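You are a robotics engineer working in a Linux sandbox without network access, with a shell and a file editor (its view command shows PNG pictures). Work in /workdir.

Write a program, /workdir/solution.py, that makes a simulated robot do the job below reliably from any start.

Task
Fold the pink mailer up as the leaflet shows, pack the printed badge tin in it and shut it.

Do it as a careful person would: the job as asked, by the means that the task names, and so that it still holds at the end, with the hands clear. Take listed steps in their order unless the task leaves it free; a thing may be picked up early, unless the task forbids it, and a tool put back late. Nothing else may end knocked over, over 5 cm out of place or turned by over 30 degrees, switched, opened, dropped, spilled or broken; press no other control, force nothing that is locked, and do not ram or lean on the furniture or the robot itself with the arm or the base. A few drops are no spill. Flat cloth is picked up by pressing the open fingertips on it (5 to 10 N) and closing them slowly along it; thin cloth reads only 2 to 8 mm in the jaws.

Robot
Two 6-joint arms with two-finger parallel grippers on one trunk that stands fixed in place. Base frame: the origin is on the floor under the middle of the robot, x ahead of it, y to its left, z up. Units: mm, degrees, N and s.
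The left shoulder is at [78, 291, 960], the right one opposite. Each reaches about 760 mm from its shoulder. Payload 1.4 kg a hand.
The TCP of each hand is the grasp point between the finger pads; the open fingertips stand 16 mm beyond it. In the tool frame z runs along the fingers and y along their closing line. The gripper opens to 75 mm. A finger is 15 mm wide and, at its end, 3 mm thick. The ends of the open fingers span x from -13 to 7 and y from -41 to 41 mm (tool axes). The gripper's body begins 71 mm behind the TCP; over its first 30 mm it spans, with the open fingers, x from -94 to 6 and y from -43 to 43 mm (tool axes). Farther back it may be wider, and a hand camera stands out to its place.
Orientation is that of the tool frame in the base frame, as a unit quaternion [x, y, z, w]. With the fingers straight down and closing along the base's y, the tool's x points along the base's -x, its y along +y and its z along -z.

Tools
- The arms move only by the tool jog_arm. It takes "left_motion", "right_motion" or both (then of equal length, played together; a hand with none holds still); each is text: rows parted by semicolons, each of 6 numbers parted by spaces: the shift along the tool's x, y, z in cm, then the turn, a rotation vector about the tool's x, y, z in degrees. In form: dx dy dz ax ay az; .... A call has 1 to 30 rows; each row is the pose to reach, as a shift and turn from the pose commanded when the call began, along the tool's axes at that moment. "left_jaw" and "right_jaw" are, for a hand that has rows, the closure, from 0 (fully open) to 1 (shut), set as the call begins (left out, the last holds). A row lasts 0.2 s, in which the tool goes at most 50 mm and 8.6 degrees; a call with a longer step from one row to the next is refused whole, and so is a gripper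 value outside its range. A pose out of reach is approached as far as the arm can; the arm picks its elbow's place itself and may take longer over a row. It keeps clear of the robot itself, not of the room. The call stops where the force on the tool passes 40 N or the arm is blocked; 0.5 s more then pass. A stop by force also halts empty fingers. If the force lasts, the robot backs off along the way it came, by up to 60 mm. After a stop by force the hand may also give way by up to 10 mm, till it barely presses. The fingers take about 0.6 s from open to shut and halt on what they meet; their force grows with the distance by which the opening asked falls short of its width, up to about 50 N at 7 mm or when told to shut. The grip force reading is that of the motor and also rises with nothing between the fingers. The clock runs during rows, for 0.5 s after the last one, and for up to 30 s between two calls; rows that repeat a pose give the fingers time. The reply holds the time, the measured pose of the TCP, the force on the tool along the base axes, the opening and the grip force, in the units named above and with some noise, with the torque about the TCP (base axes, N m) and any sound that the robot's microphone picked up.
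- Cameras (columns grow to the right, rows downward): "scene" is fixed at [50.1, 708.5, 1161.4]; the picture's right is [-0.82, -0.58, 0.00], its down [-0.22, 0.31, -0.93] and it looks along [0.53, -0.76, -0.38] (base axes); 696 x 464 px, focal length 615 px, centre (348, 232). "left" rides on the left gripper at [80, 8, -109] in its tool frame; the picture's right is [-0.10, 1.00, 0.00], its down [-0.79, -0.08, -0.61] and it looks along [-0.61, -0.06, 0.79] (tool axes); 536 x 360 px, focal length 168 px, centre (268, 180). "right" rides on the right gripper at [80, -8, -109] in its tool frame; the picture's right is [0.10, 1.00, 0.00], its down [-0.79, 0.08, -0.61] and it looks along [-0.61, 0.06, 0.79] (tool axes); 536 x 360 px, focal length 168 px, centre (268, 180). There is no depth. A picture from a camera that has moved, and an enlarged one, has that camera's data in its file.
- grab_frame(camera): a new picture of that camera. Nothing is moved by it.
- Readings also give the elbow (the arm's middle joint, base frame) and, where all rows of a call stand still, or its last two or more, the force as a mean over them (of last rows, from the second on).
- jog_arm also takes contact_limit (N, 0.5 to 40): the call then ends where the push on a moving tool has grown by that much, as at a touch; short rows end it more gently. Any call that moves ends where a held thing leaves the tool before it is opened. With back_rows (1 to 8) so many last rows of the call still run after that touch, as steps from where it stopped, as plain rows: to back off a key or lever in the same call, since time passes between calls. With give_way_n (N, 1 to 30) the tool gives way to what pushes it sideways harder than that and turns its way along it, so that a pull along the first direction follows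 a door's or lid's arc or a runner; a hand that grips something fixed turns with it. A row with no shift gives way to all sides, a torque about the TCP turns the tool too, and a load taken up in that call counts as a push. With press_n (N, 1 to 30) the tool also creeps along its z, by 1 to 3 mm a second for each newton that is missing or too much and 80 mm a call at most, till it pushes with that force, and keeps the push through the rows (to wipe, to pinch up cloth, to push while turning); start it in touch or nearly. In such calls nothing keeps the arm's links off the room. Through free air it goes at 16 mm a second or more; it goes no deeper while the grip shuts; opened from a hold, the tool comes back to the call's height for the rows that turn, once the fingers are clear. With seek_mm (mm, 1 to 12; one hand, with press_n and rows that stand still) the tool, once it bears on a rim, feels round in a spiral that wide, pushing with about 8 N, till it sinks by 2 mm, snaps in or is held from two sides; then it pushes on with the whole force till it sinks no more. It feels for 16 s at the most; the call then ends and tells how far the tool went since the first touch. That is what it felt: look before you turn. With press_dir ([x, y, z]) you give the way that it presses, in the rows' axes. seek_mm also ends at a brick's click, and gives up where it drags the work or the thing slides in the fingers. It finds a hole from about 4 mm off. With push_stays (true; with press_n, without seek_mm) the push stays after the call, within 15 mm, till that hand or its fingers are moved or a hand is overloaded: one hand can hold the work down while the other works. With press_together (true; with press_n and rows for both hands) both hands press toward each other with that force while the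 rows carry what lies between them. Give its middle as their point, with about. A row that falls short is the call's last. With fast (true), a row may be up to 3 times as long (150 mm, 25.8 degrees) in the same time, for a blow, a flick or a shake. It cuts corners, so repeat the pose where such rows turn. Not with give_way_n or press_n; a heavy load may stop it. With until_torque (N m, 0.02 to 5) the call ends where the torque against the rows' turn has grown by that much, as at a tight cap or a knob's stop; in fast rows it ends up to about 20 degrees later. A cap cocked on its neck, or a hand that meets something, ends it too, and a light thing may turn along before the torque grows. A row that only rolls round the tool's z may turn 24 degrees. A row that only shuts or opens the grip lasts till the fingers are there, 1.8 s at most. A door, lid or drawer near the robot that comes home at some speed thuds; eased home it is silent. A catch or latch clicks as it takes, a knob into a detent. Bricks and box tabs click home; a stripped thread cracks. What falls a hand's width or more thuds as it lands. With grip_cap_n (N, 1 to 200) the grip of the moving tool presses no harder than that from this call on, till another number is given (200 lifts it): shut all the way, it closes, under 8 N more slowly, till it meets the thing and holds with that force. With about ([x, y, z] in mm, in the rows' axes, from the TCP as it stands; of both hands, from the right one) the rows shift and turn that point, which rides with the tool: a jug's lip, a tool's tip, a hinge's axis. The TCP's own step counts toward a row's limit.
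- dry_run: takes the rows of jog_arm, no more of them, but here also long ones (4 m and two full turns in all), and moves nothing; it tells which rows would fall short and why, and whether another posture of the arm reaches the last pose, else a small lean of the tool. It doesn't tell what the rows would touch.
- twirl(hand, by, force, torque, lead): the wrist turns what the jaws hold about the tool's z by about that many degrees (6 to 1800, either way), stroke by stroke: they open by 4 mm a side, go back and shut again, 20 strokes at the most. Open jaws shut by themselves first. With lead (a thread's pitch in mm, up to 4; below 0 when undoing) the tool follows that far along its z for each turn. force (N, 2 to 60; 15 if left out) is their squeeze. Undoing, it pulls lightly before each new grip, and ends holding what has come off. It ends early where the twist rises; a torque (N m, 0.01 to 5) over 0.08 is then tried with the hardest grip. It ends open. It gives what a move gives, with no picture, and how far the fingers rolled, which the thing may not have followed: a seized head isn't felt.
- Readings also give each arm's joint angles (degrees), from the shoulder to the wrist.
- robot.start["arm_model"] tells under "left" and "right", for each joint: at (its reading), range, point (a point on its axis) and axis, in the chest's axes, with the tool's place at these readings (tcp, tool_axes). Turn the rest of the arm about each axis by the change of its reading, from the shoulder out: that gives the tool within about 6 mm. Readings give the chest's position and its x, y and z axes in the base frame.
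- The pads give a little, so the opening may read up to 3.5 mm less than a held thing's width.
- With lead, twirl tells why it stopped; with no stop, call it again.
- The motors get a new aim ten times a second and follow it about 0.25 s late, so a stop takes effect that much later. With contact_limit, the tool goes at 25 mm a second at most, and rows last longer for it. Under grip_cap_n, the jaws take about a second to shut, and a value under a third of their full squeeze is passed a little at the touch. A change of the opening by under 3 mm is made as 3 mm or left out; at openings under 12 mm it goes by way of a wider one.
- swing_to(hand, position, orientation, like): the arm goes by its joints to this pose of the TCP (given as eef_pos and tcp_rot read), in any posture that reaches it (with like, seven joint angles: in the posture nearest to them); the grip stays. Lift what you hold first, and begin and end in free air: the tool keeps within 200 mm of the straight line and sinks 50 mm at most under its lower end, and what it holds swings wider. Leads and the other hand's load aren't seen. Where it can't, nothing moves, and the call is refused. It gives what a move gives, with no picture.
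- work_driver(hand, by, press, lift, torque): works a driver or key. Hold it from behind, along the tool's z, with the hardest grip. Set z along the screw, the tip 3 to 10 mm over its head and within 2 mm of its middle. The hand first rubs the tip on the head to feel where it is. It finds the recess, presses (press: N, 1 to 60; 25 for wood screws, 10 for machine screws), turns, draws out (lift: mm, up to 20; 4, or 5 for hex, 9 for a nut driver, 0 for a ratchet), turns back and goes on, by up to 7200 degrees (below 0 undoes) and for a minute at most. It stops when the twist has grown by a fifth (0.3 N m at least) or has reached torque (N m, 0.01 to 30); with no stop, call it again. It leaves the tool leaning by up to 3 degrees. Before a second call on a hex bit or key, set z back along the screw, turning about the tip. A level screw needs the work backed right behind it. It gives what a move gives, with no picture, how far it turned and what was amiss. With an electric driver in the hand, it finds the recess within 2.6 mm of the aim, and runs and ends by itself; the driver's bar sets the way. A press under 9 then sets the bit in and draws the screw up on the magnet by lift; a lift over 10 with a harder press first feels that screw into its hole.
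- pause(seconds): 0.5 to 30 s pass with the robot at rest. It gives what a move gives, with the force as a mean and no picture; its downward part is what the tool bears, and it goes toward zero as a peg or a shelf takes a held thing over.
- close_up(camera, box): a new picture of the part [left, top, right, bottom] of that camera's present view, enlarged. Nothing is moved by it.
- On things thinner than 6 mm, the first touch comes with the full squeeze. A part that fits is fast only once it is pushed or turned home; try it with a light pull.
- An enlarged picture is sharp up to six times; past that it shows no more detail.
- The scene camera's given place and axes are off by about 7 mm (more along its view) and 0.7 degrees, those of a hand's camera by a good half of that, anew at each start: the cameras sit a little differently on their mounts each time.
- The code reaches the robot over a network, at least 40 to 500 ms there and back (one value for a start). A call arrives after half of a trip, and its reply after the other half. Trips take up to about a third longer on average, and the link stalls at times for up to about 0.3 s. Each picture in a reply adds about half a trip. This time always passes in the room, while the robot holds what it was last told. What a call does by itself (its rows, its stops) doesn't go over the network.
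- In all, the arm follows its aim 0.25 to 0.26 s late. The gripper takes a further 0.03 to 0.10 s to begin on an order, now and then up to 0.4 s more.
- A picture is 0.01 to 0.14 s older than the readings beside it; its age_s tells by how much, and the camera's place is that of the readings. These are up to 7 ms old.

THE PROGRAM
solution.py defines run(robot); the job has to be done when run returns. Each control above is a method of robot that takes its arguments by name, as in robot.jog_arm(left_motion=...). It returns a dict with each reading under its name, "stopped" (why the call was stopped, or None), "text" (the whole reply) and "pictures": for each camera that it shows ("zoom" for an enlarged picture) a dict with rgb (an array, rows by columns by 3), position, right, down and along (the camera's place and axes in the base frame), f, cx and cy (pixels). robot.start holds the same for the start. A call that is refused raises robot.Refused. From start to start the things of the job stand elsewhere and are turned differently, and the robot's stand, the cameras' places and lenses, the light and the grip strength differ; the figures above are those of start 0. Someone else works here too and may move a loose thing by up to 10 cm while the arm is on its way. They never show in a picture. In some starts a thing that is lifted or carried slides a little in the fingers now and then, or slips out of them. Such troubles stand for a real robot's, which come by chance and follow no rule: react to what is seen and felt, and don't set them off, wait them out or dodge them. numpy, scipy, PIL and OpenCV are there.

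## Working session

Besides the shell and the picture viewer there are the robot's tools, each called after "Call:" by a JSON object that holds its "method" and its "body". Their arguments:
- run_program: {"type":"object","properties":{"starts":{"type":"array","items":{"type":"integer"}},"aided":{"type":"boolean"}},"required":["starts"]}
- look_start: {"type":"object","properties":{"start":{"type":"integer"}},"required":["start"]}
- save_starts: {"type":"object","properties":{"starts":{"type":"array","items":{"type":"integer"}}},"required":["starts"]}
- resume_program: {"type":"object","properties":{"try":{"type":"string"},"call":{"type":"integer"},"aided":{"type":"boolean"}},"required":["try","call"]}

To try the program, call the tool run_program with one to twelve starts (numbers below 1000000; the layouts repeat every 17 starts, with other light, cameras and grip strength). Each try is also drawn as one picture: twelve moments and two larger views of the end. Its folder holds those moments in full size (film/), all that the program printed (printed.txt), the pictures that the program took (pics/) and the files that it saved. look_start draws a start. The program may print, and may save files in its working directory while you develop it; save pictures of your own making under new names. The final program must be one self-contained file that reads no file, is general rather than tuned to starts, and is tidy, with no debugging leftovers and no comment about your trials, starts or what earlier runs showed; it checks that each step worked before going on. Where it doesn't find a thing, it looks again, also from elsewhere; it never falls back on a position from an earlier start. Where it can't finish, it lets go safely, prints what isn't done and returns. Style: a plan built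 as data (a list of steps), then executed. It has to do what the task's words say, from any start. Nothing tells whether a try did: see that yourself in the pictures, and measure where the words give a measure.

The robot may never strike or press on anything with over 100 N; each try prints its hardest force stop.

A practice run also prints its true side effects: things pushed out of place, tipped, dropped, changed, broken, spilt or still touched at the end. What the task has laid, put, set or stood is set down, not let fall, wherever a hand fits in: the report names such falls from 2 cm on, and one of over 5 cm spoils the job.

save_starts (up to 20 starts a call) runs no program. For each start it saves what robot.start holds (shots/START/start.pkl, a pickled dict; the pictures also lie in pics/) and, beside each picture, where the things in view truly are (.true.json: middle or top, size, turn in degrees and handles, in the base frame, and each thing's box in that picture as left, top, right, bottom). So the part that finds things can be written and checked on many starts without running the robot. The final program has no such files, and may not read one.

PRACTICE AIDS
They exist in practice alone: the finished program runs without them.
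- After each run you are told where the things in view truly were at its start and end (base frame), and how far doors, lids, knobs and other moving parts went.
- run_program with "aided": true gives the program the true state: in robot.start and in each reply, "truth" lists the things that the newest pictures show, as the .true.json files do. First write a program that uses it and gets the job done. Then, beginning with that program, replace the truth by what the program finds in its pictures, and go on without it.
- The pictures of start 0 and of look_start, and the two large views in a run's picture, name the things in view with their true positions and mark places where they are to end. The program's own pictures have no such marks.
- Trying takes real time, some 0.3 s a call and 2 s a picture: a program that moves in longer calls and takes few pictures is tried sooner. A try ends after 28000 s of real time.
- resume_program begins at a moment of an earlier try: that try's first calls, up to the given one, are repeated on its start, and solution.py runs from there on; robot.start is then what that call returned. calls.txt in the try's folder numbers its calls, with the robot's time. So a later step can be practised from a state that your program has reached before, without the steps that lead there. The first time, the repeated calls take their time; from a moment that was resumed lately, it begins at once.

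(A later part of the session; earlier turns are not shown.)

Call:
{"method": "run_program", "body": {"starts": [95,98,99,100,101,103,106,107,109,110,111,114]}}

```text
start 95: the program ran to its end; ended at 1254 s after 563 calls; force stops 0; side effects: none; picture: runs/076_start95/film.png
truly, at the start (base frame, mm): pink mailer middle [350.0, 52.0, 741.0], turned -93.0 degrees; printed badge tin middle [387.0, -255.0, 752.0], turned 137.0 degrees; pink mailer inside top [354.0, 52.0, 743.0], turned -93.0 degrees; pink mailer right inner wall middle [341.0, -127.0, 741.0], turned to 0.0 degrees (shut 90.0, open 0.0); pink mailer right wall top middle [343.0, -98.0, 741.0], turned to 0.0 degrees (shut 90.0, open 0.0); pink mailer right outer wall middle [344.0, -68.0, 741.0], turned to -0.0 degrees (shut 90.0, open 0.0); pink mailer right back ear middle [426.0, -66.0, 741.0], turned to 0.0 degrees (shut 90.0, open 0.0); pink mailer right front ear middle [263.0, -58.0, 741.0], turned to -0.0 degrees (shut 90.0, open 0.0); pink mailer left front ear middle [274.0, 171.0, 741.0], turned to -0.0 degrees (shut 90.0, open 0.0); pink mailer front wall middle [267.0, 56.0, 741.0], turned to 0.0 degrees (shut 90.0, open 0.0); pink mailer left outer wall middle [356.0, 172.0, 741.0], turned to -0.0 degrees (shut 90.0, open 0.0); pink mailer left wall top middle [357.0, 202.0, 741.0], turned to 0.0 degrees (shut 90.0, open 0.0); pink mailer left inner wall middle [359.0, 231.0, 741.0], turned to 0.0 degrees (shut 90.0, open 0.0); pink mailer right lid wing middle [511.0, -57.0, 741.0], turned to 0.0 degrees (shut 90.0, open 0.0); pink mailer left back ear middle [437.0, 163.0, 741.0], turned to 0.0 degrees (shut 90.0, open 0.0); pink mailer back wall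 middle [433.0, 48.0, 741.0], turned to -0.0 degrees (shut 90.0, open 0.0)
truly, at the end (base frame, mm): pink mailer right wall top middle [381.0, -88.0, 795.0], turned to 89.8 degrees (shut 90.0, open 0.0); pink mailer left wall top middle [390.0, 93.0, 795.0], turned to 90.0 degrees (shut 90.0, open 0.0); pink mailer right outer wall middle [380.0, -91.0, 768.0], turned to 89.5 degrees (shut 90.0, open 0.0); pink mailer left outer wall middle [390.0, 96.0, 768.0], turned to 89.5 degrees (shut 90.0, open 0.0); pink mailer right lid wing middle [381.0, -79.0, 773.0], turned to 89.9 degrees (shut 90.0, open 0.0); pink mailer right inner wall middle [381.0, -84.0, 769.0], turned to 89.4 degrees (shut 90.0, open 0.0); pink mailer left inner wall middle [390.0, 89.0, 768.0], turned to 89.2 degrees (shut 90.0, open 0.0); pink mailer lid middle [386.0, 3.0, 792.0], turned to 91.1 degrees (shut 90.0, open 0.0); pink mailer front wall middle [328.0, 6.0, 768.0], turned to 89.1 degrees (shut 90.0, open 0.0); mailer leaflet middle [748.0, -20.0, 873.0], turned -89.0 degrees
truly, parts that move: pink mailer right inner wall turns from 90 (shut) to 0 (open) degrees: 0 at the start, 0 to 110.1 on the way, 89.4 at the end; pink mailer right wall top turns from 90 (shut) to 0 (open) degrees: 0 at the start, -0.3 to 98.1 on the way, 89.8 at the end; pink mailer right outer wall turns from 90 (shut) to 0 (open) degrees: -0 at the start, -0 to 90.5 on the way, 89.5 at the end; pink mailer right back ear turns from 90 (shut) to 0 (open) degrees: 0 at the start, -27.8 to 172 on the way, 89.5 at the end; pink mailer right front ear turns from 90 (shut) to 0 (open) degrees: -0 at the start, -28.8 to 172 on the way, 89.5 at the end; pink mailer left front ear turns from 90 (shut) to 0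 (open) degrees: -0 at the start, -30.4 to 172 on the way, 89.5 at the end; pink mailer front wall turns from 90 (shut) to 0 (open) degrees: 0 at the start, 0 to 147.4 on the way, 89.1 at the end; pink mailer left outer wall turns from 90 (shut) to 0 (open) degrees: -0 at the start, -1.1 to 90.5 on the way, 89.5 at the end
The mailer is folded, packed and shut.

start 98: the program ran to its end; ended at 1434 s after 582 calls; force stops 0; side effects: none; picture: runs/076_start98/film.png
truly, at the start (base frame, mm): pink mailer middle [420.0, 148.0, 741.0], turned -98.0 degrees; printed badge tin middle [464.0, -148.0, 752.0], turned -80.0 degrees; pink mailer inside top [424.0, 148.0, 743.0], turned -98.0 degrees; pink mailer left front ear middle [356.0, 273.0, 741.0], turned to -0.0 degrees (shut 90.0, open 0.0); pink mailer front wall middle [338.0, 160.0, 741.0], turned to 0.0 degrees (shut 90.0, open 0.0); pink mailer left outer wall middle [437.0, 267.0, 741.0], turned to -0.0 degrees (shut 90.0, open 0.0); pink mailer left wall top middle [441.0, 297.0, 741.0], turned to 0.0 degrees (shut 90.0, open 0.0); pink mailer left inner wall middle [446.0, 326.0, 741.0], turned to 0.0 degrees (shut 90.0, open 0.0); pink mailer right front ear middle [323.0, 46.0, 741.0], turned to -0.0 degrees (shut 90.0, open 0.0); pink mailer left back ear middle [517.0, 250.0, 741.0], turned to 0.0 degrees (shut 90.0, open 0.0); pink mailer back wall middle [503.0, 136.0, 741.0], turned to -0.0 degrees (shut 90.0, open 0.0); pink mailer right outer wall middle [403.0, 29.0, 741.0], turned to -0.0 degrees (shut 90.0, open 0.0); pink mailer right wall top middle [399.0, 0.0, 741.0], turned to 0.0 degrees (shut 90.0, open 0.0); pink mailer right back ear middle [485.0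, 23.0, 741.0], turned to 0.0 degrees (shut 90.0, open 0.0); pink mailer right inner wall middle [395.0, -29.0, 741.0], turned to 0.0 degrees (shut 90.0, open 0.0); pink mailer left lid wing middle [599.0, 225.0, 741.0], turned to 0.0 degrees (shut 90.0, open 0.0)
truly, at the end (base frame, mm): pink mailer middle [383.0, 1.0, 741.0], turned -94.0 degrees; printed badge tin middle [380.0, -189.0, 752.0], turned -84.0 degrees; pink mailer right wall top middle [377.0, -89.0, 795.0], turned to 89.8 degrees (shut 90.0, open 0.0); pink mailer left wall top middle [389.0, 91.0, 795.0], turned to 90.1 degrees (shut 90.0, open 0.0); pink mailer right outer wall middle [377.0, -92.0, 768.0], turned to 89.5 degrees (shut 90.0, open 0.0); pink mailer right lid wing middle [378.0, -81.0, 773.0], turned to 88.8 degrees (shut 90.0, open 0.0); pink mailer right inner wall middle [378.0, -85.0, 769.0], turned to 89.4 degrees (shut 90.0, open 0.0); pink mailer left outer wall middle [389.0, 95.0, 768.0], turned to 89.5 degrees (shut 90.0, open 0.0); pink mailer left inner wall middle [388.0, 88.0, 768.0], turned to 89.2 degrees (shut 90.0, open 0.0); pink mailer lid middle [383.0, 1.0, 792.0], turned to 91.2 degrees (shut 90.0, open 0.0); pink mailer front wall middle [326.0, 5.0, 768.0], turned to 89.3 degrees (shut 90.0, open 0.0)
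truly, parts that move: pink mailer left front ear turns from 90 (shut) to 0 (open) degrees: -0 at the start, -58.2 to 171.7 on the way, 89.5 at the end; pink mailer front wall turns from 90 (shut) to 0 (open) degrees: 0 at the start, 0 to 155.2 on the way, 89.3 at the end; pink mailer left outer wall turns from 90 (shut) to 0 (open) degrees: -0 at the start, -0 to 90.5 on the way, 89.5 at the end; pink mailer left wall top turns from 90 (shut) to 0 (open) degrees: 0 at the start, 0 to 98.5 on the way, 90.1 at the end; pink mailer left inner wall turns from 90 (shut) to 0 (open) degrees: 0 at the start, 0 to 107.2 on the way, 89.2 at the end; pink mailer right front ear turns from 90 (shut) to 0 (open) degrees: -0 at the start, -58.2 to 172 on the way, 89.5 at the end; pink mailer left back ear turns from 90 (shut) to 0 (open) degrees: 0 at the start, -30.2 to 171.9 on the way, 89.5 at the end; pink mailer back wall turns from 90 (shut) to 0 (open) degrees: -0 at the start, -0 to 148.3 on the way, 91.2 at the end
The mailer is folded, packed and shut.

start 99: the program ran to its end; ended at 1328 s after 576 calls; force stops 0; side effects: none; picture: runs/076_start99/film.png
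truly, at the start (base frame, mm): pink mailer middle [470.0, 161.0, 741.0], turned -76.0 degrees; printed badge tin middle [520.0, -170.0, 752.0], turned 20.0 degrees; pink mailer inside top [474.0, 162.0, 743.0], turned -76.0 degrees; pink mailer left front ear middle [363.0, 252.0, 741.0], turned to -0.0 degrees (shut 90.0, open 0.0); pink mailer front wall middle [390.0, 141.0, 741.0], turned to 0.0 degrees (shut 90.0, open 0.0); pink mailer left outer wall middle [441.0, 277.0, 741.0], turned to -0.0 degrees (shut 90.0, open 0.0); pink mailer left wall top middle [434.0, 306.0, 741.0], turned to 0.0 degrees (shut 90.0, open 0.0); pink mailer left inner wall middle [427.0, 334.0, 741.0], turned to 0.0 degrees (shut 90.0, open 0.0); pink mailer left back ear middle [522.0, 292.0, 741.0], turned to 0.0 degrees (shut 90.0, open 0.0); pink mailer right front ear middle [418.0, 30.0, 741.0], turned to -0.0 degrees (shut 90.0, open 0.0); pink mailer back wall middle [551.0, 181.0, 741.0], turned to -0.0 degrees (shut 90.0, open 0.0); pink mailer right outer wall middle [499.0, 44.0, 741.0], turned to -0.0 degrees (shut 90.0, open 0.0); pink mailer right wall top middle [506.0, 15.0, 741.0], turned to 0.0 degrees (shut 90.0, open 0.0); pink mailer left lid wing middle [606.0, 299.0, 741.0], turned to 0.0 degrees (shut 90.0, open 0.0); pink mailer right back ear middle [577.0, 69.0, 741.0], turned to 0.0 degrees (shut 90.0, open 0.0); pink mailer lid middle [630.0, 200.0, 741.0], turned to -0.0 degrees (shut 90.0, open 0.0)
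truly, at the end (base frame, mm): pink mailer right wall top middle [367.0, -94.0, 795.0], turned to 90.0 degrees (shut 90.0, open 0.0); pink mailer left wall top middle [387.0, 85.0, 795.0], turned to 90.2 degrees (shut 90.0, open 0.0); pink mailer right outer wall middle [367.0, -98.0, 768.0], turned to 89.5 degrees (shut 90.0, open 0.0); pink mailer right lid wing middle [368.0, -87.0, 773.0], turned to 88.8 degrees (shut 90.0, open 0.0); pink mailer right inner wall middle [368.0, -90.0, 768.0], turned to 89.2 degrees (shut 90.0, open 0.0); pink mailer left outer wall middle [387.0, 88.0, 768.0], turned to 89.5 degrees (shut 90.0, open 0.0); pink mailer left inner wall middle [386.0, 81.0, 768.0], turned to 89.0 degrees (shut 90.0, open 0.0); pink mailer lid middle [377.0, -5.0, 792.0], turned to 91.3 degrees (shut 90.0, open 0.0); pink mailer front wall middle [320.0, 2.0, 768.0], turned to 89.4 degrees (shut 90.0, open 0.0)
truly, parts that move: pink mailer left front ear turns from 90 (shut) to 0 (open) degrees: -0 at the start, -47.8 to 172 on the way, 89.5 at the end; pink mailer front wall turns from 90 (shut) to 0 (open) degrees: 0 at the start, 0 to 152.1 on the way, 89.4 at the end; pink mailer left outer wall turns from 90 (shut) to 0 (open) degrees: -0 at the start, -0 to 90.5 on the way, 89.5 at the end; pink mailer left wall top turns from 90 (shut) to 0 (open) degrees: 0 at the start, 0 to 98.3 on the way, 90.2 at the end; pink mailer left inner wall turns from 90 (shut) to 0 (open) degrees: 0 at the start, 0 to 108.5 on the way, 89 at the end; pink mailer left back ear turns from 90 (shut) to 0 (open) degrees: 0 at the start, -29 to 170.7 on the way, 89.5 at the end; pink mailer right front ear turns from 90 (shut) to 0 (open) degrees: -0 at the start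, -47.6 to 172 on the way, 89.5 at the end; pink mailer back wall turns from 90 (shut) to 0 (open) degrees: -0 at the start, -0 to 148.4 on the way, 91.1 at the end
The mailer is folded, packed and shut.

start 100: the program ran to its end; ended at 1342 s after 585 calls; force stops 0; side effects: none; picture: runs/076_start100/film.png
truly, at the start (base frame, mm): pink mailer middle [419.0, 141.0, 741.0], turned -99.0 degrees; printed badge tin middle [426.0, -218.0, 752.0], turned -117.0 degrees; pink mailer inside top [423.0, 141.0, 743.0], turned -99.0 degrees; pink mailer front wall middle [337.0, 154.0, 741.0], turned to 0.0 degrees (shut 90.0, open 0.0); pink mailer left front ear middle [356.0, 267.0, 741.0], turned to -0.0 degrees (shut 90.0, open 0.0); pink mailer right front ear middle [320.0, 41.0, 741.0], turned to -0.0 degrees (shut 90.0, open 0.0); pink mailer left outer wall middle [437.0, 260.0, 741.0], turned to -0.0 degrees (shut 90.0, open 0.0); pink mailer right inner wall middle [391.0, -36.0, 741.0], turned to 0.0 degrees (shut 90.0, open 0.0); pink mailer left wall top middle [442.0, 290.0, 741.0], turned to 0.0 degrees (shut 90.0, open 0.0); pink mailer right wall top middle [395.0, -7.0, 741.0], turned to 0.0 degrees (shut 90.0, open 0.0); pink mailer right outer wall middle [400.0, 23.0, 741.0], turned to -0.0 degrees (shut 90.0, open 0.0); pink mailer left inner wall middle [447.0, 318.0, 741.0], turned to 0.0 degrees (shut 90.0, open 0.0); pink mailer back wall middle [501.0, 129.0, 741.0], turned to -0.0 degrees (shut 90.0, open 0.0); pink mailer left back ear middle [517.0, 242.0, 741.0], turned to 0.0 degrees (shut 90.0, open 0.0); pink mailer right back ear middle [482.0, 16.0, 741.0], turned to 0.0 degrees (shut 90.0, open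 0.0); pink mailer lid middle [581.0, 116.0, 741.0], turned to -0.0 degrees (shut 90.0, open 0.0)
truly, at the end (base frame, mm): pink mailer right wall top middle [374.0, -93.0, 795.0], turned to 89.9 degrees (shut 90.0, open 0.0); pink mailer left wall top middle [388.0, 87.0, 795.0], turned to 89.9 degrees (shut 90.0, open 0.0); pink mailer right outer wall middle [374.0, -97.0, 768.0], turned to 89.5 degrees (shut 90.0, open 0.0); pink mailer left outer wall middle [388.0, 90.0, 768.0], turned to 89.5 degrees (shut 90.0, open 0.0); pink mailer right lid wing middle [375.0, -86.0, 773.0], turned to 88.8 degrees (shut 90.0, open 0.0); pink mailer left inner wall middle [388.0, 83.0, 769.0], turned to 89.4 degrees (shut 90.0, open 0.0); pink mailer lid middle [382.0, -3.0, 792.0], turned to 91.3 degrees (shut 90.0, open 0.0); pink mailer front wall middle [324.0, 1.0, 768.0], turned to 89.3 degrees (shut 90.0, open 0.0); pink mailer back wall middle [437.0, -8.0, 768.0], turned to 91.1 degrees (shut 90.0, open 0.0)
truly, parts that move: pink mailer front wall turns from 90 (shut) to 0 (open) degrees: 0 at the start, 0 to 148.8 on the way, 89.3 at the end; pink mailer left front ear turns from 90 (shut) to 0 (open) degrees: -0 at the start, -35.5 to 172 on the way, 89.5 at the end; pink mailer right front ear turns from 90 (shut) to 0 (open) degrees: -0 at the start, -34.6 to 172 on the way, 89.5 at the end; pink mailer left outer wall turns from 90 (shut) to 0 (open) degrees: -0 at the start, -0 to 90.5 on the way, 89.5 at the end; pink mailer right inner wall turns from 90 (shut) to 0 (open) degrees: 0 at the start, 0 to 108.7 on the way, 89.3 at the end; pink mailer left wall top turns from 90 (shut) to 0 (open) degrees: 0 at the start, 0 to 99.1 on the way, 89.9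 at the end; pink mailer right wall top turns from 90 (shut) to 0 (open) degrees: 0 at the start, -0.4 to 98.2 on the way, 89.9 at the end; pink mailer right outer wall turns from 90 (shut) to 0 (open) degrees: -0 at the start, -0 to 90.5 on the way, 89.5 at the end
The mailer is folded, packed and shut.

start 101: the program ran to its end; ended at 1406 s after 585 calls; force stops 0; side effects: none; picture: runs/076_start101/film.png
truly, at the start (base frame, mm): pink mailer middle [380.0, 241.0, 741.0], turned -76.0 degrees; printed badge tin middle [387.0, -121.0, 752.0], turned -165.0 degrees; pink mailer inside top [384.0, 242.0, 743.0], turned -76.0 degrees; pink mailer right front ear middle [328.0, 110.0, 741.0], turned to -0.0 degrees (shut 90.0, open 0.0); pink mailer front wall middle [300.0, 221.0, 741.0], turned to 0.0 degrees (shut 90.0, open 0.0); pink mailer left front ear middle [273.0, 333.0, 741.0], turned to -0.0 degrees (shut 90.0, open 0.0); pink mailer right inner wall middle [423.0, 67.0, 741.0], turned to 0.0 degrees (shut 90.0, open 0.0); pink mailer right wall top middle [416.0, 95.0, 741.0], turned to 0.0 degrees (shut 90.0, open 0.0); pink mailer left outer wall middle [352.0, 358.0, 741.0], turned to -0.0 degrees (shut 90.0, open 0.0); pink mailer right outer wall middle [409.0, 124.0, 741.0], turned to -0.0 degrees (shut 90.0, open 0.0); pink mailer left wall top middle [344.0, 387.0, 741.0], turned to 0.0 degrees (shut 90.0, open 0.0); pink mailer left inner wall middle [337.0, 415.0, 741.0], turned to 0.0 degrees (shut 90.0, open 0.0); pink mailer back wall middle [461.0, 261.0, 741.0], turned to -0.0 degrees (shut 90.0, open 0.0); pink mailer left back ear middle [432.0, 372.0, 741.0], turned to 0.0 degrees (shut 90.0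, open 0.0); pink mailer right back ear middle [487.0, 149.0, 741.0], turned to 0.0 degrees (shut 90.0, open 0.0); pink mailer lid middle [540.0, 280.0, 741.0], turned to -0.0 degrees (shut 90.0, open 0.0)
truly, at the end (base frame, mm): pink mailer middle [378.0, 2.0, 741.0], turned -95.0 degrees; pink mailer right wall top middle [370.0, -88.0, 795.0], turned to 89.3 degrees (shut 90.0, open 0.0); pink mailer left wall top middle [385.0, 92.0, 795.0], turned to 90.0 degrees (shut 90.0, open 0.0); pink mailer right outer wall middle [370.0, -92.0, 768.0], turned to 89.5 degrees (shut 90.0, open 0.0); pink mailer left outer wall middle [385.0, 95.0, 768.0], turned to 89.5 degrees (shut 90.0, open 0.0); pink mailer right lid wing middle [371.0, -81.0, 773.0], turned to 88.8 degrees (shut 90.0, open 0.0); pink mailer left inner wall middle [385.0, 88.0, 768.0], turned to 89.2 degrees (shut 90.0, open 0.0); pink mailer lid middle [378.0, 2.0, 792.0], turned to 91.4 degrees (shut 90.0, open 0.0); pink mailer front wall middle [321.0, 6.0, 768.0], turned to 89.4 degrees (shut 90.0, open 0.0); pink mailer back wall middle [434.0, -3.0, 768.0], turned to 91.0 degrees (shut 90.0, open 0.0); mailer leaflet middle [724.0, 71.0, 873.0], turned -97.0 degrees
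truly, parts that move: pink mailer right front ear turns from 90 (shut) to 0 (open) degrees: -0 at the start, -31.8 to 172 on the way, 89.5 at the end; pink mailer front wall turns from 90 (shut) to 0 (open) degrees: 0 at the start, 0 to 148 on the way, 89.4 at the end; pink mailer left front ear turns from 90 (shut) to 0 (open) degrees: -0 at the start, -33 to 172 on the way, 89.5 at the end; pink mailer right inner wall turns from 90 (shut) to 0 (open) degrees: 0 at the start, 0 to 109.7 on the way, 89.9 at the end; pink mailer right wall top turns from 90 (shut) to 0 (open) degrees: 0 at the start, -0.3 to 98.2 on the way, 89.3 at the end; pink mailer left outer wall turns from 90 (shut) to 0 (open) degrees: -0 at the start, -0 to 90.5 on the way, 89.5 at the end; pink mailer right outer wall turns from 90 (shut) to 0 (open) degrees: -0 at the start, -0 to 90.5 on the way, 89.5 at the end; pink mailer left wall top turns from 90 (shut) to 0 (open) degrees: 0 at the start, 0 to 98.8 on the way, 90 at the end
The mailer is folded, packed and shut.

start 103: the program ran to its end; ended at 1389 s after 627 calls; force stops 0; side effects: none; picture: runs/076_start103/film.png
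truly, at the start (base frame, mm): pink mailer middle [372.0, 339.0, 741.0], turned -60.0 degrees; printed badge tin middle [361.0, -11.0, 752.0], turned -26.0 degrees; pink mailer inside top [375.0, 341.0, 743.0], turned -60.0 degrees; pink mailer left front ear middle [243.0, 397.0, 741.0], turned to -0.0 degrees (shut 90.0, open 0.0); pink mailer front wall middle [300.0, 298.0, 741.0], turned to 0.0 degrees (shut 90.0, open 0.0); pink mailer left outer wall middle [311.0, 443.0, 741.0], turned to -0.0 degrees (shut 90.0, open 0.0); pink mailer left wall top middle [296.0, 469.0, 741.0], turned to 0.0 degrees (shut 90.0, open 0.0); pink mailer left inner wall middle [281.0, 494.0, 741.0], turned to 0.0 degrees (shut 90.0, open 0.0); pink mailer right front ear middle [359.0, 199.0, 741.0], turned to -0.0 degrees (shut 90.0, open 0.0); pink mailer left back ear middle [384.0, 480.0, 741.0], turned to 0.0 degrees (shut 90.0, open 0.0); pink mailer back wall middle [443.0, 381.0, 741.0], turned to -0.0 degrees (shut 90.0, open 0.0); pink mailer right outer wall middle [432.0, 236.0, 741.0], turned to -0.0 degrees (shut 90.0, open 0.0); pink mailer right wall top middle [447.0, 210.0, 741.0], turned to 0.0 degrees (shut 90.0, open 0.0); pink mailer right back ear middle [500.0, 282.0, 741.0], turned to 0.0 degrees (shut 90.0, open 0.0); pink mailer right inner wall middle [462.0, 185.0, 741.0], turned to 0.0 degrees (shut 90.0, open 0.0); pink mailer left lid wing middle [464.0, 510.0, 741.0], turned to 0.0 degrees (shut 90.0, open 0.0)
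truly, at the end (base frame, mm): pink mailer right wall top middle [385.0, -85.0, 795.0], turned to 89.9 degrees (shut 90.0, open 0.0); pink mailer left wall top middle [399.0, 95.0, 795.0], turned to 90.0 degrees (shut 90.0, open 0.0); pink mailer right outer wall middle [385.0, -88.0, 768.0], turned to 89.5 degrees (shut 90.0, open 0.0); pink mailer left outer wall middle [399.0, 99.0, 768.0], turned to 89.5 degrees (shut 90.0, open 0.0); pink mailer right lid wing middle [386.0, -77.0, 773.0], turned to 88.8 degrees (shut 90.0, open 0.0); pink mailer right inner wall middle [386.0, -81.0, 768.0], turned to 89.3 degrees (shut 90.0, open 0.0); pink mailer left inner wall middle [398.0, 91.0, 768.0], turned to 89.2 degrees (shut 90.0, open 0.0); pink mailer lid middle [393.0, 5.0, 792.0], turned to 91.5 degrees (shut 90.0, open 0.0); pink mailer front wall middle [335.0, 10.0, 768.0], turned to 89.4 degrees (shut 90.0, open 0.0); mailer leaflet middle [720.0, 181.0, 873.0], turned -94.0 degrees
truly, parts that move: pink mailer left front ear turns from 90 (shut) to 0 (open) degrees: -0 at the start, -38.1 to 172 on the way, 89.5 at the end; pink mailer front wall turns from 90 (shut) to 0 (open) degrees: 0 at the start, 0 to 149.5 on the way, 89.4 at the end; pink mailer left outer wall turns from 90 (shut) to 0 (open) degrees: -0 at the start, -0 to 90.5 on the way, 89.5 at the end; pink mailer left wall top turns from 90 (shut) to 0 (open) degrees: 0 at the start, 0 to 99.2 on the way, 90 at the end; pink mailer left inner wall turns from 90 (shut) to 0 (open) degrees: 0 at the start, 0 to 106.2 on the way, 89.2 at the end; pink mailer right front ear turns from 90 (shut) to 0 (open) degrees: -0 at the start, -37.4 to 172 on the way, 89.5 at the end; pink mailer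 left back ear turns from 90 (shut) to 0 (open) degrees: 0 at the start, -28.9 to 170.8 on the way, 89.5 at the end; pink mailer back wall turns from 90 (shut) to 0 (open) degrees: -0 at the start, -0 to 148 on the way, 91 at the end
The mailer is folded, packed and shut.

start 106: the program ran to its end; ended at 478 s after 242 calls; force stops 0; side effects: none; picture: runs/076_start106/film.png
truly, at the start (base frame, mm): pink mailer middle [369.0, 231.0, 741.0], turned 35.0 degrees; printed badge tin middle [361.0, -168.0, 752.0], turned 177.0 degrees; pink mailer inside top [366.0, 234.0, 743.0], turned 35.0 degrees; pink mailer left front ear middle [321.0, 98.0, 741.0], turned to -0.0 degrees (shut 90.0, open 0.0); pink mailer left inner wall middle [222.0, 128.0, 741.0], turned to 0.0 degrees (shut 90.0, open 0.0); pink mailer left wall top middle [246.0, 145.0, 741.0], turned to 0.0 degrees (shut 90.0, open 0.0); pink mailer back wall middle [321.0, 299.0, 741.0], turned to -0.0 degrees (shut 90.0, open 0.0); pink mailer left outer wall middle [270.0, 162.0, 741.0], turned to -0.0 degrees (shut 90.0, open 0.0); pink mailer lid middle [275.0, 366.0, 741.0], turned to -0.0 degrees (shut 90.0, open 0.0); pink mailer left back ear middle [228.0, 232.0, 741.0], turned to 0.0 degrees (shut 90.0, open 0.0); pink mailer right back ear middle [416.0, 363.0, 741.0], turned to 0.0 degrees (shut 90.0, open 0.0); pink mailer left lid wing middle [191.0, 309.0, 741.0], turned to 0.0 degrees (shut 90.0, open 0.0); pink mailer right lid wing middle [357.0, 424.0, 741.0], turned to 0.0 degrees (shut 90.0, open 0.0); pink mailer tuck flap middle [230.0, 429.0, 741.0], turned to -0.0 degrees (shut 90.0, open 0.0); pink mailer right outer wall middle [467.0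, 299.0, 741.0], turned to -0.0 degrees (shut 90.0, open 0.0); pink mailer front wall middle [416.0, 163.0, 741.0], turned to 0.0 degrees (shut 90.0, open 0.0)
truly, at the end (base frame, mm): pink mailer middle [272.0, 155.0, 741.0], turned -85.0 degrees; printed badge tin middle [469.0, -290.0, 752.0], turned 90.0 degrees; pink mailer inside top [276.0, 155.0, 743.0], turned -85.0 degrees; pink mailer right inner wall middle [289.0, -24.0, 742.0], turned to -0.0 degrees (shut 90.0, open 0.0); pink mailer right wall top middle [286.0, 5.0, 742.0], turned to 0.2 degrees (shut 90.0, open 0.0); pink mailer left inner wall middle [256.0, 333.0, 742.0], turned to -0.0 degrees (shut 90.0, open 0.0); pink mailer left wall top middle [258.0, 304.0, 742.0], turned to 0.0 degrees (shut 90.0, open 0.0); pink mailer right outer wall middle [284.0, 35.0, 742.0], turned to 0.0 degrees (shut 90.0, open 0.0); pink mailer left back ear middle [343.0, 276.0, 742.0], turned to 0.0 degrees (shut 90.0, open 0.0); pink mailer left outer wall middle [261.0, 274.0, 742.0], turned to 0.0 degrees (shut 90.0, open 0.0); pink mailer right back ear middle [364.0, 48.0, 742.0], turned to 0.0 degrees (shut 90.0, open 0.0); pink mailer right front ear middle [202.0, 33.0, 742.0], turned to 0.0 degrees (shut 90.0, open 0.0); pink mailer left lid wing middle [428.0, 271.0, 742.0], turned to 0.0 degrees (shut 90.0, open 0.0); pink mailer left front ear middle [180.0, 261.0, 742.0], turned to 0.0 degrees (shut 90.0, open 0.0); pink mailer right lid wing middle [447.0, 69.0, 742.0], turned to 0.1 degrees (shut 90.0, open 0.0); pink mailer back wall middle [355.0, 162.0, 742.0], turned to 0.0 degrees (shut 90.0, open 0.0)
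truly, parts that move: pink mailer left front ear turns from 90 (shut) to 0 (open) degrees: -0 at the start, -0 to -0 on the way, 0 at the end; pink mailer left inner wall turns from 90 (shut) to 0 (open) degrees: 0 at the start, 0 to 0 on the way, -0 at the end; pink mailer left wall top turns from 90 (shut) to 0 (open) degrees: 0 at the start, 0 to 0 on the way, 0 at the end; pink mailer back wall turns from 90 (shut) to 0 (open) degrees: -0 at the start, -0 to -0 on the way, 0 at the end; pink mailer left outer wall turns from 90 (shut) to 0 (open) degrees: -0 at the start, -0 to -0 on the way, 0 at the end; pink mailer lid turns from 90 (shut) to 0 (open) degrees: -0 at the start, -0 to -0 on the way, -0 at the end; pink mailer left back ear turns from 90 (shut) to 0 (open) degrees: 0 at the start, 0 to 0.1 on the way, 0 at the end; pink mailer right back ear turns from 90 (shut) to 0 (open) degrees: 0 at the start, 0 to 0 on the way, 0 at the end
Stopped: right hand out of reach, approached as far as the arm can: row 8 (row 8: the arm would meet the robot's body; short by 5.0 mm and 1.0 degrees). Not done: lift the back wall; raise the back wall; crease the back wall; slide the blank forward; lift the front wall; raise the front wall; straighten the left front ear; crease the front wall; fold the left front ear in; fold the left back ear in; fold the right front ear in; fold the right back ear in; square the walls; lift the left side flap; lift the right side flap; roll the right side over the ears and lock it; roll the left side over the ears and lock it; pack the tin; bring the left wing within reach; bend the left wing; crease the left wing; bring the right wing within reach; bend the right wing; crease the right wing; bend the tuck flap; crease the tuck flap; bring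 the box between the hands; crease the lid; tuck the flap in; press the lid home; take the hands away.

start 107: the program ran to its end; ended at 1270 s after 577 calls; force stops 0; side effects: none; picture: runs/076_start107/film.png
truly, at the start (base frame, mm): pink mailer middle [353.0, 272.0, 741.0], turned -94.0 degrees; printed badge tin middle [410.0, -36.0, 752.0], turned -76.0 degrees; pink mailer inside top [357.0, 272.0, 743.0], turned -94.0 degrees; pink mailer left front ear middle [280.0, 393.0, 741.0], turned to -0.0 degrees (shut 90.0, open 0.0); pink mailer front wall middle [270.0, 278.0, 741.0], turned to 0.0 degrees (shut 90.0, open 0.0); pink mailer left outer wall middle [362.0, 392.0, 741.0], turned to -0.0 degrees (shut 90.0, open 0.0); pink mailer left wall top middle [364.0, 422.0, 741.0], turned to 0.0 degrees (shut 90.0, open 0.0); pink mailer left inner wall middle [366.0, 451.0, 741.0], turned to 0.0 degrees (shut 90.0, open 0.0); pink mailer left back ear middle [443.0, 381.0, 741.0], turned to 0.0 degrees (shut 90.0, open 0.0); pink mailer back wall middle [436.0, 266.0, 741.0], turned to -0.0 degrees (shut 90.0, open 0.0); pink mailer right front ear middle [263.0, 164.0, 741.0], turned to -0.0 degrees (shut 90.0, open 0.0); pink mailer right outer wall middle [344.0, 153.0, 741.0], turned to -0.0 degrees (shut 90.0, open 0.0); pink mailer left lid wing middle [525.0, 361.0, 741.0], turned to 0.0 degrees (shut 90.0, open 0.0); pink mailer right wall top middle [342.0, 123.0, 741.0], turned to 0.0 degrees (shut 90.0, open 0.0); pink mailer right back ear middle [426.0, 152.0, 741.0], turned to 0.0 degrees (shut 90.0, open 0.0); pink mailer lid middle [517.0, 260.0, 741.0], turned to -0.0 degrees (shut 90.0, open 0.0)
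truly, at the end (base frame, mm): pink mailer right wall top middle [378.0, -91.0, 795.0], turned to 89.8 degrees (shut 90.0, open 0.0); pink mailer left wall top middle [394.0, 89.0, 795.0], turned to 89.4 degrees (shut 90.0, open 0.0); pink mailer right outer wall middle [378.0, -94.0, 768.0], turned to 89.5 degrees (shut 90.0, open 0.0); pink mailer right lid wing middle [379.0, -83.0, 773.0], turned to 88.8 degrees (shut 90.0, open 0.0); pink mailer right inner wall middle [378.0, -87.0, 769.0], turned to 89.5 degrees (shut 90.0, open 0.0); pink mailer left outer wall middle [394.0, 92.0, 768.0], turned to 89.5 degrees (shut 90.0, open 0.0); pink mailer left inner wall middle [393.0, 85.0, 769.0], turned to 89.8 degrees (shut 90.0, open 0.0); pink mailer lid middle [386.0, -1.0, 792.0], turned to 91.3 degrees (shut 90.0, open 0.0); pink mailer front wall middle [329.0, 4.0, 768.0], turned to 89.4 degrees (shut 90.0, open 0.0); mailer leaflet middle [738.0, 255.0, 873.0], turned -97.0 degrees
truly, parts that move: pink mailer left front ear turns from 90 (shut) to 0 (open) degrees: -0 at the start, -41.2 to 172 on the way, 89.5 at the end; pink mailer front wall turns from 90 (shut) to 0 (open) degrees: 0 at the start, 0 to 150.4 on the way, 89.4 at the end; pink mailer left outer wall turns from 90 (shut) to 0 (open) degrees: -0 at the start, -0 to 90.5 on the way, 89.5 at the end; pink mailer left wall top turns from 90 (shut) to 0 (open) degrees: 0 at the start, 0 to 98.8 on the way, 89.4 at the end; pink mailer left inner wall turns from 90 (shut) to 0 (open) degrees: 0 at the start, 0 to 106.8 on the way, 89.8 at the end; pink mailer left back ear turns from 90 (shut) to 0 (open) degrees: 0 at the start, -28.6 to 170.8 on the way, 89.5 at the end; pink mailer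 back wall turns from 90 (shut) to 0 (open) degrees: -0 at the start, -0 to 148.3 on the way, 91.1 at the end; pink mailer right front ear turns from 90 (shut) to 0 (open) degrees: -0 at the start, -40.7 to 172 on the way, 89.5 at the end
The mailer is folded, packed and shut.

start 109: the program ran to its end; ended at 1339 s after 601 calls; force stops 0; side effects: none; picture: runs/076_start109/film.png
truly, at the start (base frame, mm): pink mailer middle [414.0, 132.0, 741.0], turned -99.0 degrees; printed badge tin middle [447.0, -219.0, 752.0], turned 117.0 degrees; pink mailer inside top [418.0, 131.0, 743.0], turned -99.0 degrees; pink mailer front wall middle [332.0, 144.0, 741.0], turned to 0.0 degrees (shut 90.0, open 0.0); pink mailer left front ear middle [350.0, 257.0, 741.0], turned to -0.0 degrees (shut 90.0, open 0.0); pink mailer right front ear middle [316.0, 31.0, 741.0], turned to -0.0 degrees (shut 90.0, open 0.0); pink mailer left outer wall middle [432.0, 250.0, 741.0], turned to -0.0 degrees (shut 90.0, open 0.0); pink mailer left wall top middle [437.0, 280.0, 741.0], turned to 0.0 degrees (shut 90.0, open 0.0); pink mailer left inner wall middle [441.0, 309.0, 741.0], turned to 0.0 degrees (shut 90.0, open 0.0); pink mailer right outer wall middle [396.0, 13.0, 741.0], turned to -0.0 degrees (shut 90.0, open 0.0); pink mailer back wall middle [496.0, 119.0, 741.0], turned to -0.0 degrees (shut 90.0, open 0.0); pink mailer right wall top middle [391.0, -16.0, 741.0], turned to 0.0 degrees (shut 90.0, open 0.0); pink mailer left back ear middle [512.0, 233.0, 741.0], turned to 0.0 degrees (shut 90.0, open 0.0); pink mailer right inner wall middle [387.0, -45.0, 741.0], turned to 0.0 degrees (shut 90.0, open 0.0); pink mailer right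 back ear middle [477.0, 6.0, 741.0], turned to 0.0 degrees (shut 90.0, open 0.0); pink mailer lid middle [576.0, 107.0, 741.0], turned to -0.0 degrees (shut 90.0, open 0.0)
truly, at the end (base frame, mm): pink mailer middle [399.0, -7.0, 741.0], turned -93.0 degrees; pink mailer right wall top middle [394.0, -97.0, 795.0], turned to 89.8 degrees (shut 90.0, open 0.0); pink mailer left wall top middle [404.0, 83.0, 795.0], turned to 90.3 degrees (shut 90.0, open 0.0); pink mailer right outer wall middle [393.0, -101.0, 768.0], turned to 89.5 degrees (shut 90.0, open 0.0); pink mailer left outer wall middle [405.0, 86.0, 768.0], turned to 89.5 degrees (shut 90.0, open 0.0); pink mailer right lid wing middle [394.0, -89.0, 773.0], turned to 88.8 degrees (shut 90.0, open 0.0); pink mailer right inner wall middle [394.0, -93.0, 769.0], turned to 89.5 degrees (shut 90.0, open 0.0); pink mailer left inner wall middle [404.0, 79.0, 768.0], turned to 88.9 degrees (shut 90.0, open 0.0); pink mailer lid middle [400.0, -7.0, 792.0], turned to 91.2 degrees (shut 90.0, open 0.0); pink mailer front wall middle [342.0, -4.0, 768.0], turned to 89.3 degrees (shut 90.0, open 0.0)
truly, parts that move: pink mailer front wall turns from 90 (shut) to 0 (open) degrees: 0 at the start, 0 to 148.1 on the way, 89.3 at the end; pink mailer left front ear turns from 90 (shut) to 0 (open) degrees: -0 at the start, -33.5 to 172 on the way, 89.5 at the end; pink mailer right front ear turns from 90 (shut) to 0 (open) degrees: -0 at the start, -32.3 to 172 on the way, 89.5 at the end; pink mailer left outer wall turns from 90 (shut) to 0 (open) degrees: -0 at the start, -0 to 90.5 on the way, 89.5 at the end; pink mailer left wall top turns from 90 (shut) to 0 (open) degrees: 0 at the start, 0 to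 98.4 on the way, 90.3 at the end; pink mailer left inner wall turns from 90 (shut) to 0 (open) degrees: 0 at the start, 0 to 105.9 on the way, 88.9 at the end; pink mailer right outer wall turns from 90 (shut) to 0 (open) degrees: -0 at the start, -0 to 90.5 on the way, 89.5 at the end; pink mailer back wall turns from 90 (shut) to 0 (open) degrees: -0 at the start, -0 to 147.6 on the way, 91.2 at the end
The mailer is folded, packed and shut.

start 110: the program ran to its end; ended at 1291 s after 586 calls; force stops 0; side effects: none; picture: runs/076_start110/film.png
truly, at the start (base frame, mm): pink mailer middle [373.0, 115.0, 741.0], turned -54.0 degrees; printed badge tin middle [403.0, -208.0, 752.0], turned 65.0 degrees; pink mailer inside top [376.0, 118.0, 743.0], turned -54.0 degrees; pink mailer left back ear middle [371.0, 256.0, 741.0], turned to 0.0 degrees (shut 90.0, open 0.0); pink mailer left outer wall middle [302.0, 212.0, 741.0], turned to -0.0 degrees (shut 90.0, open 0.0); pink mailer left wall top middle [284.0, 236.0, 741.0], turned to 0.0 degrees (shut 90.0, open 0.0); pink mailer left inner wall middle [267.0, 260.0, 741.0], turned to 0.0 degrees (shut 90.0, open 0.0); pink mailer left lid wing middle [447.0, 295.0, 741.0], turned to 0.0 degrees (shut 90.0, open 0.0); pink mailer back wall middle [440.0, 164.0, 741.0], turned to -0.0 degrees (shut 90.0, open 0.0); pink mailer left front ear middle [239.0, 159.0, 741.0], turned to -0.0 degrees (shut 90.0, open 0.0); pink mailer lid middle [506.0, 213.0, 741.0], turned to -0.0 degrees (shut 90.0, open 0.0); pink mailer right front ear middle [375.0, -25.0, 741.0], turned to -0.0 degrees (shut 90.0, open 0.0); pink mailer front wall middle [306.0, 66.0, 741.0], turned to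 0.0 degrees (shut 90.0, open 0.0); pink mailer tuck flap middle [568.0, 258.0, 741.0], turned to -0.0 degrees (shut 90.0, open 0.0); pink mailer right back ear middle [507.0, 71.0, 741.0], turned to 0.0 degrees (shut 90.0, open 0.0); pink mailer right outer wall middle [444.0, 18.0, 741.0], turned to -0.0 degrees (shut 90.0, open 0.0)
truly, at the end (base frame, mm): pink mailer right wall top middle [373.0, -87.0, 795.0], turned to 89.6 degrees (shut 90.0, open 0.0); pink mailer left wall top middle [389.0, 93.0, 794.0], turned to 90.7 degrees (shut 90.0, open 0.0); pink mailer right outer wall middle [373.0, -90.0, 768.0], turned to 89.5 degrees (shut 90.0, open 0.0); pink mailer left outer wall middle [389.0, 96.0, 768.0], turned to 89.5 degrees (shut 90.0, open 0.0); pink mailer right lid wing middle [374.0, -79.0, 773.0], turned to 88.8 degrees (shut 90.0, open 0.0); pink mailer left inner wall middle [388.0, 89.0, 768.0], turned to 88.5 degrees (shut 90.0, open 0.0); pink mailer lid middle [382.0, 3.0, 792.0], turned to 91.5 degrees (shut 90.0, open 0.0); pink mailer front wall middle [324.0, 8.0, 768.0], turned to 89.4 degrees (shut 90.0, open 0.0); pink mailer back wall middle [437.0, -2.0, 768.0], turned to 91.0 degrees (shut 90.0, open 0.0); mailer leaflet middle [727.0, 187.0, 873.0], turned -84.0 degrees
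truly, parts that move: pink mailer left back ear turns from 90 (shut) to 0 (open) degrees: 0 at the start, -29.1 to 168.8 on the way, 89.5 at the end; pink mailer left outer wall turns from 90 (shut) to 0 (open) degrees: -0 at the start, -0 to 90.5 on the way, 89.5 at the end; pink mailer left wall top turns from 90 (shut) to 0 (open) degrees: 0 at the start, 0 to 99 on the way, 90.7 at the end; pink mailer left inner wall turns from 90 (shut) to 0 (open) degrees: 0 at the start, 0 to 104.2 on the way, 88.5 at the end; pink mailer left lid wing turns from 90 (shut) to 0 (open) degrees: 0 at the start, 0 to 165.1 on the way, 88.8 at the end; pink mailer back wall turns from 90 (shut) to 0 (open) degrees: -0 at the start, -0 to 148.3 on the way, 91 at the end; pink mailer left front ear turns from 90 (shut) to 0 (open) degrees: -0 at the start, -44.2 to 172 on the way, 89.5 at the end; pink mailer lid turns from 90 (shut) to 0 (open) degrees: -0 at the start, -6 to 91.5 on the way, 91.5 at the end
The mailer is folded, packed and shut.

start 111: the program ran to its end; ended at 1291 s after 575 calls; force stops 0; side effects: none; picture: runs/076_start111/film.png
truly, at the start (base frame, mm): pink mailer middle [459.0, 217.0, 741.0], turned -99.0 degrees; printed badge tin middle [510.0, -36.0, 752.0], turned -32.0 degrees; pink mailer inside top [463.0, 217.0, 743.0], turned -99.0 degrees; pink mailer front wall middle [378.0, 231.0, 741.0], turned to 0.0 degrees (shut 90.0, open 0.0); pink mailer left front ear middle [397.0, 344.0, 741.0], turned to -0.0 degrees (shut 90.0, open 0.0); pink mailer right front ear middle [360.0, 117.0, 741.0], turned to -0.0 degrees (shut 90.0, open 0.0); pink mailer left outer wall middle [479.0, 336.0, 741.0], turned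 to -0.0 degrees (shut 90.0, open 0.0); pink mailer right outer wall middle [440.0, 99.0, 741.0], turned to -0.0 degrees (shut 90.0, open 0.0); pink mailer left wall top middle [483.0, 365.0, 741.0], turned to 0.0 degrees (shut 90.0, open 0.0); pink mailer right wall top middle [435.0, 69.0, 741.0], turned to 0.0 degrees (shut 90.0, open 0.0); pink mailer left inner wall middle [488.0, 394.0, 741.0], turned to 0.0 degrees (shut 90.0, open 0.0); pink mailer back wall middle [542.0, 204.0, 741.0], turned to -0.0 degrees (shut 90.0, open 0.0); pink mailer right inner wall middle [431.0, 40.0, 741.0], turned to 0.0 degrees (shut 90.0, open 0.0); pink mailer left back ear middle [558.0, 317.0, 741.0], turned to 0.0 degrees (shut 90.0, open 0.0); pink mailer right back ear middle [522.0, 91.0, 741.0], turned to 0.0 degrees (shut 90.0, open 0.0); pink mailer lid middle [622.0, 191.0, 741.0], turned to -0.0 degrees (shut 90.0, open 0.0)
truly, at the end (base frame, mm): pink mailer middle [384.0, 3.0, 741.0], turned -95.0 degrees; pink mailer right wall top middle [376.0, -87.0, 795.0], turned to 89.5 degrees (shut 90.0, open 0.0); pink mailer left wall top middle [392.0, 92.0, 795.0], turned to 89.9 degrees (shut 90.0, open 0.0); pink mailer right outer wall middle [376.0, -91.0, 768.0], turned to 89.5 degrees (shut 90.0, open 0.0); pink mailer left outer wall middle [392.0, 96.0, 768.0], turned to 89.5 degrees (shut 90.0, open 0.0); pink mailer right lid wing middle [377.0, -79.0, 773.0], turned to 89.5 degrees (shut 90.0, open 0.0); pink mailer left inner wall middle [392.0, 89.0, 769.0], turned to 89.3 degrees (shut 90.0, open 0.0); pink mailer lid middle [385.0, 3.0, 792.0], turned to 91.5 degrees (shut 90.0, open 0.0); pink mailer front wall middle [327.0, 8.0, 768.0], turned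 to 89.4 degrees (shut 90.0, open 0.0); pink mailer tuck flap middle [331.0, 7.0, 767.0], turned to 88.0 degrees (shut 90.0, open 0.0)
truly, parts that move: pink mailer front wall turns from 90 (shut) to 0 (open) degrees: 0 at the start, 0 to 148.7 on the way, 89.4 at the end; pink mailer left front ear turns from 90 (shut) to 0 (open) degrees: -0 at the start, -35.5 to 172 on the way, 89.5 at the end; pink mailer right front ear turns from 90 (shut) to 0 (open) degrees: -0 at the start, -34.5 to 172 on the way, 89.5 at the end; pink mailer left outer wall turns from 90 (shut) to 0 (open) degrees: -0 at the start, -0 to 90.5 on the way, 89.5 at the end; pink mailer right outer wall turns from 90 (shut) to 0 (open) degrees: -0 at the start, -0 to 90.5 on the way, 89.5 at the end; pink mailer left wall top turns from 90 (shut) to 0 (open) degrees: 0 at the start, 0 to 98.4 on the way, 89.9 at the end; pink mailer right wall top turns from 90 (shut) to 0 (open) degrees: 0 at the start, -0.3 to 97.8 on the way, 89.5 at the end; pink mailer left inner wall turns from 90 (shut) to 0 (open) degrees: 0 at the start, 0 to 110 on the way, 89.3 at the end
The mailer is folded, packed and shut.

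start 114: the program ran to its end; ended at 1367 s after 589 calls; force stops 0; side effects: none; picture: runs/076_start114/film.png
truly, at the start (base frame, mm): pink mailer middle [409.0, 108.0, 741.0], turned -116.0 degrees; printed badge tin middle [450.0, -115.0, 752.0], turned 138.0 degrees; pink mailer inside top [413.0, 106.0, 743.0], turned -116.0 degrees; pink mailer front wall middle [335.0, 144.0, 741.0], turned to 0.0 degrees (shut 90.0, open 0.0); pink mailer left front ear middle [386.0, 247.0, 741.0], turned to -0.0 degrees (shut 90.0, open 0.0); pink mailer right front ear middle [286.0, 40.0, 741.0], turned to -0.0 degrees (shut 90.0, open 0.0); pink mailer left outer wall middle [462.0, 216.0, 741.0], turned to -0.0 degrees (shut 90.0, open 0.0); pink mailer right outer wall middle [357.0, 0.0, 741.0], turned to -0.0 degrees (shut 90.0, open 0.0); pink mailer left wall top middle [475.0, 243.0, 741.0], turned to 0.0 degrees (shut 90.0, open 0.0); pink mailer right wall top middle [344.0, -27.0, 741.0], turned to 0.0 degrees (shut 90.0, open 0.0); pink mailer left inner wall middle [488.0, 269.0, 741.0], turned to 0.0 degrees (shut 90.0, open 0.0); pink mailer back wall middle [484.0, 71.0, 741.0], turned to -0.0 degrees (shut 90.0, open 0.0); pink mailer right inner wall middle [331.0, -53.0, 741.0], turned to 0.0 degrees (shut 90.0, open 0.0); pink mailer left back ear middle [533.0, 175.0, 741.0], turned to 0.0 degrees (shut 90.0, open 0.0); pink mailer right back ear middle [433.0, -31.0, 741.0], turned to 0.0 degrees (shut 90.0, open 0.0); pink mailer lid middle [557.0, 36.0, 741.0], turned to -0.0 degrees (shut 90.0, open 0.0)
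truly, at the end (base frame, mm): pink mailer right wall top middle [382.0, -90.0, 795.0], turned to 89.3 degrees (shut 90.0, open 0.0); pink mailer left wall top middle [397.0, 89.0, 795.0], turned to 89.9 degrees (shut 90.0, open 0.0); pink mailer right outer wall middle [382.0, -94.0, 768.0], turned to 89.5 degrees (shut 90.0, open 0.0); pink mailer left outer wall middle [397.0, 93.0, 768.0], turned to 89.5 degrees (shut 90.0, open 0.0); pink mailer right lid wing middle [383.0, -82.0, 773.0], turned to 90.1 degrees (shut 90.0, open 0.0); pink mailer right inner wall middle [382.0, -87.0, 769.0], turned to 89.9 degrees (shut 90.0, open 0.0); pink mailer left inner wall middle [397.0, 86.0, 769.0], turned to 89.3 degrees (shut 90.0, open 0.0); pink mailer lid middle [390.0, -1.0, 792.0], turned to 91.4 degrees (shut 90.0, open 0.0); pink mailer front wall middle [333.0, 4.0, 768.0], turned to 89.4 degrees (shut 90.0, open 0.0); mailer leaflet middle [792.0, 268.0, 873.0], turned -95.0 degrees
truly, parts that move: pink mailer front wall turns from 90 (shut) to 0 (open) degrees: 0 at the start, 0 to 148.6 on the way, 89.4 at the end; pink mailer left front ear turns from 90 (shut) to 0 (open) degrees: -0 at the start, -35.2 to 172 on the way, 89.5 at the end; pink mailer right front ear turns from 90 (shut) to 0 (open) degrees: -0 at the start, -34.2 to 172 on the way, 89.5 at the end; pink mailer left outer wall turns from 90 (shut) to 0 (open) degrees: -0 at the start, -0 to 90.5 on the way, 89.5 at the end; pink mailer right outer wall turns from 90 (shut) to 0 (open) degrees: -0 at the start, -0 to 90.5 on the way, 89.5 at the end; pink mailer left wall top turns from 90 (shut) to 0 (open) degrees: 0 at the start, 0 to 98.7 on the way, 89.9 at the end; pink mailer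 right wall top turns from 90 (shut) to 0 (open) degrees: 0 at the start, -0.3 to 97.6 on the way, 89.3 at the end; pink mailer left inner wall turns from 90 (shut) to 0 (open) degrees: 0 at the start, 0 to 106.2 on the way, 89.3 at the end
The mailer is folded, packed and shut.
```

```bash
cd /workdir && ls fin && ls runs/076_start98 | head && cat runs/076_start98/printed.txt | tail -20 && ls runs/076_start98/pics | wc -l
```

```text
a_kin.py
b_box.py
c_arm.py
d_see.py
e_find.py
f_touch.py
g_job.py
h_lay.py
i_hold.py
j_walls.py
k_lid.py
z_plan.py
calls.txt
film
film.png
pics
printed.txt
solution.py
The mailer is folded, packed and shut.
302
```

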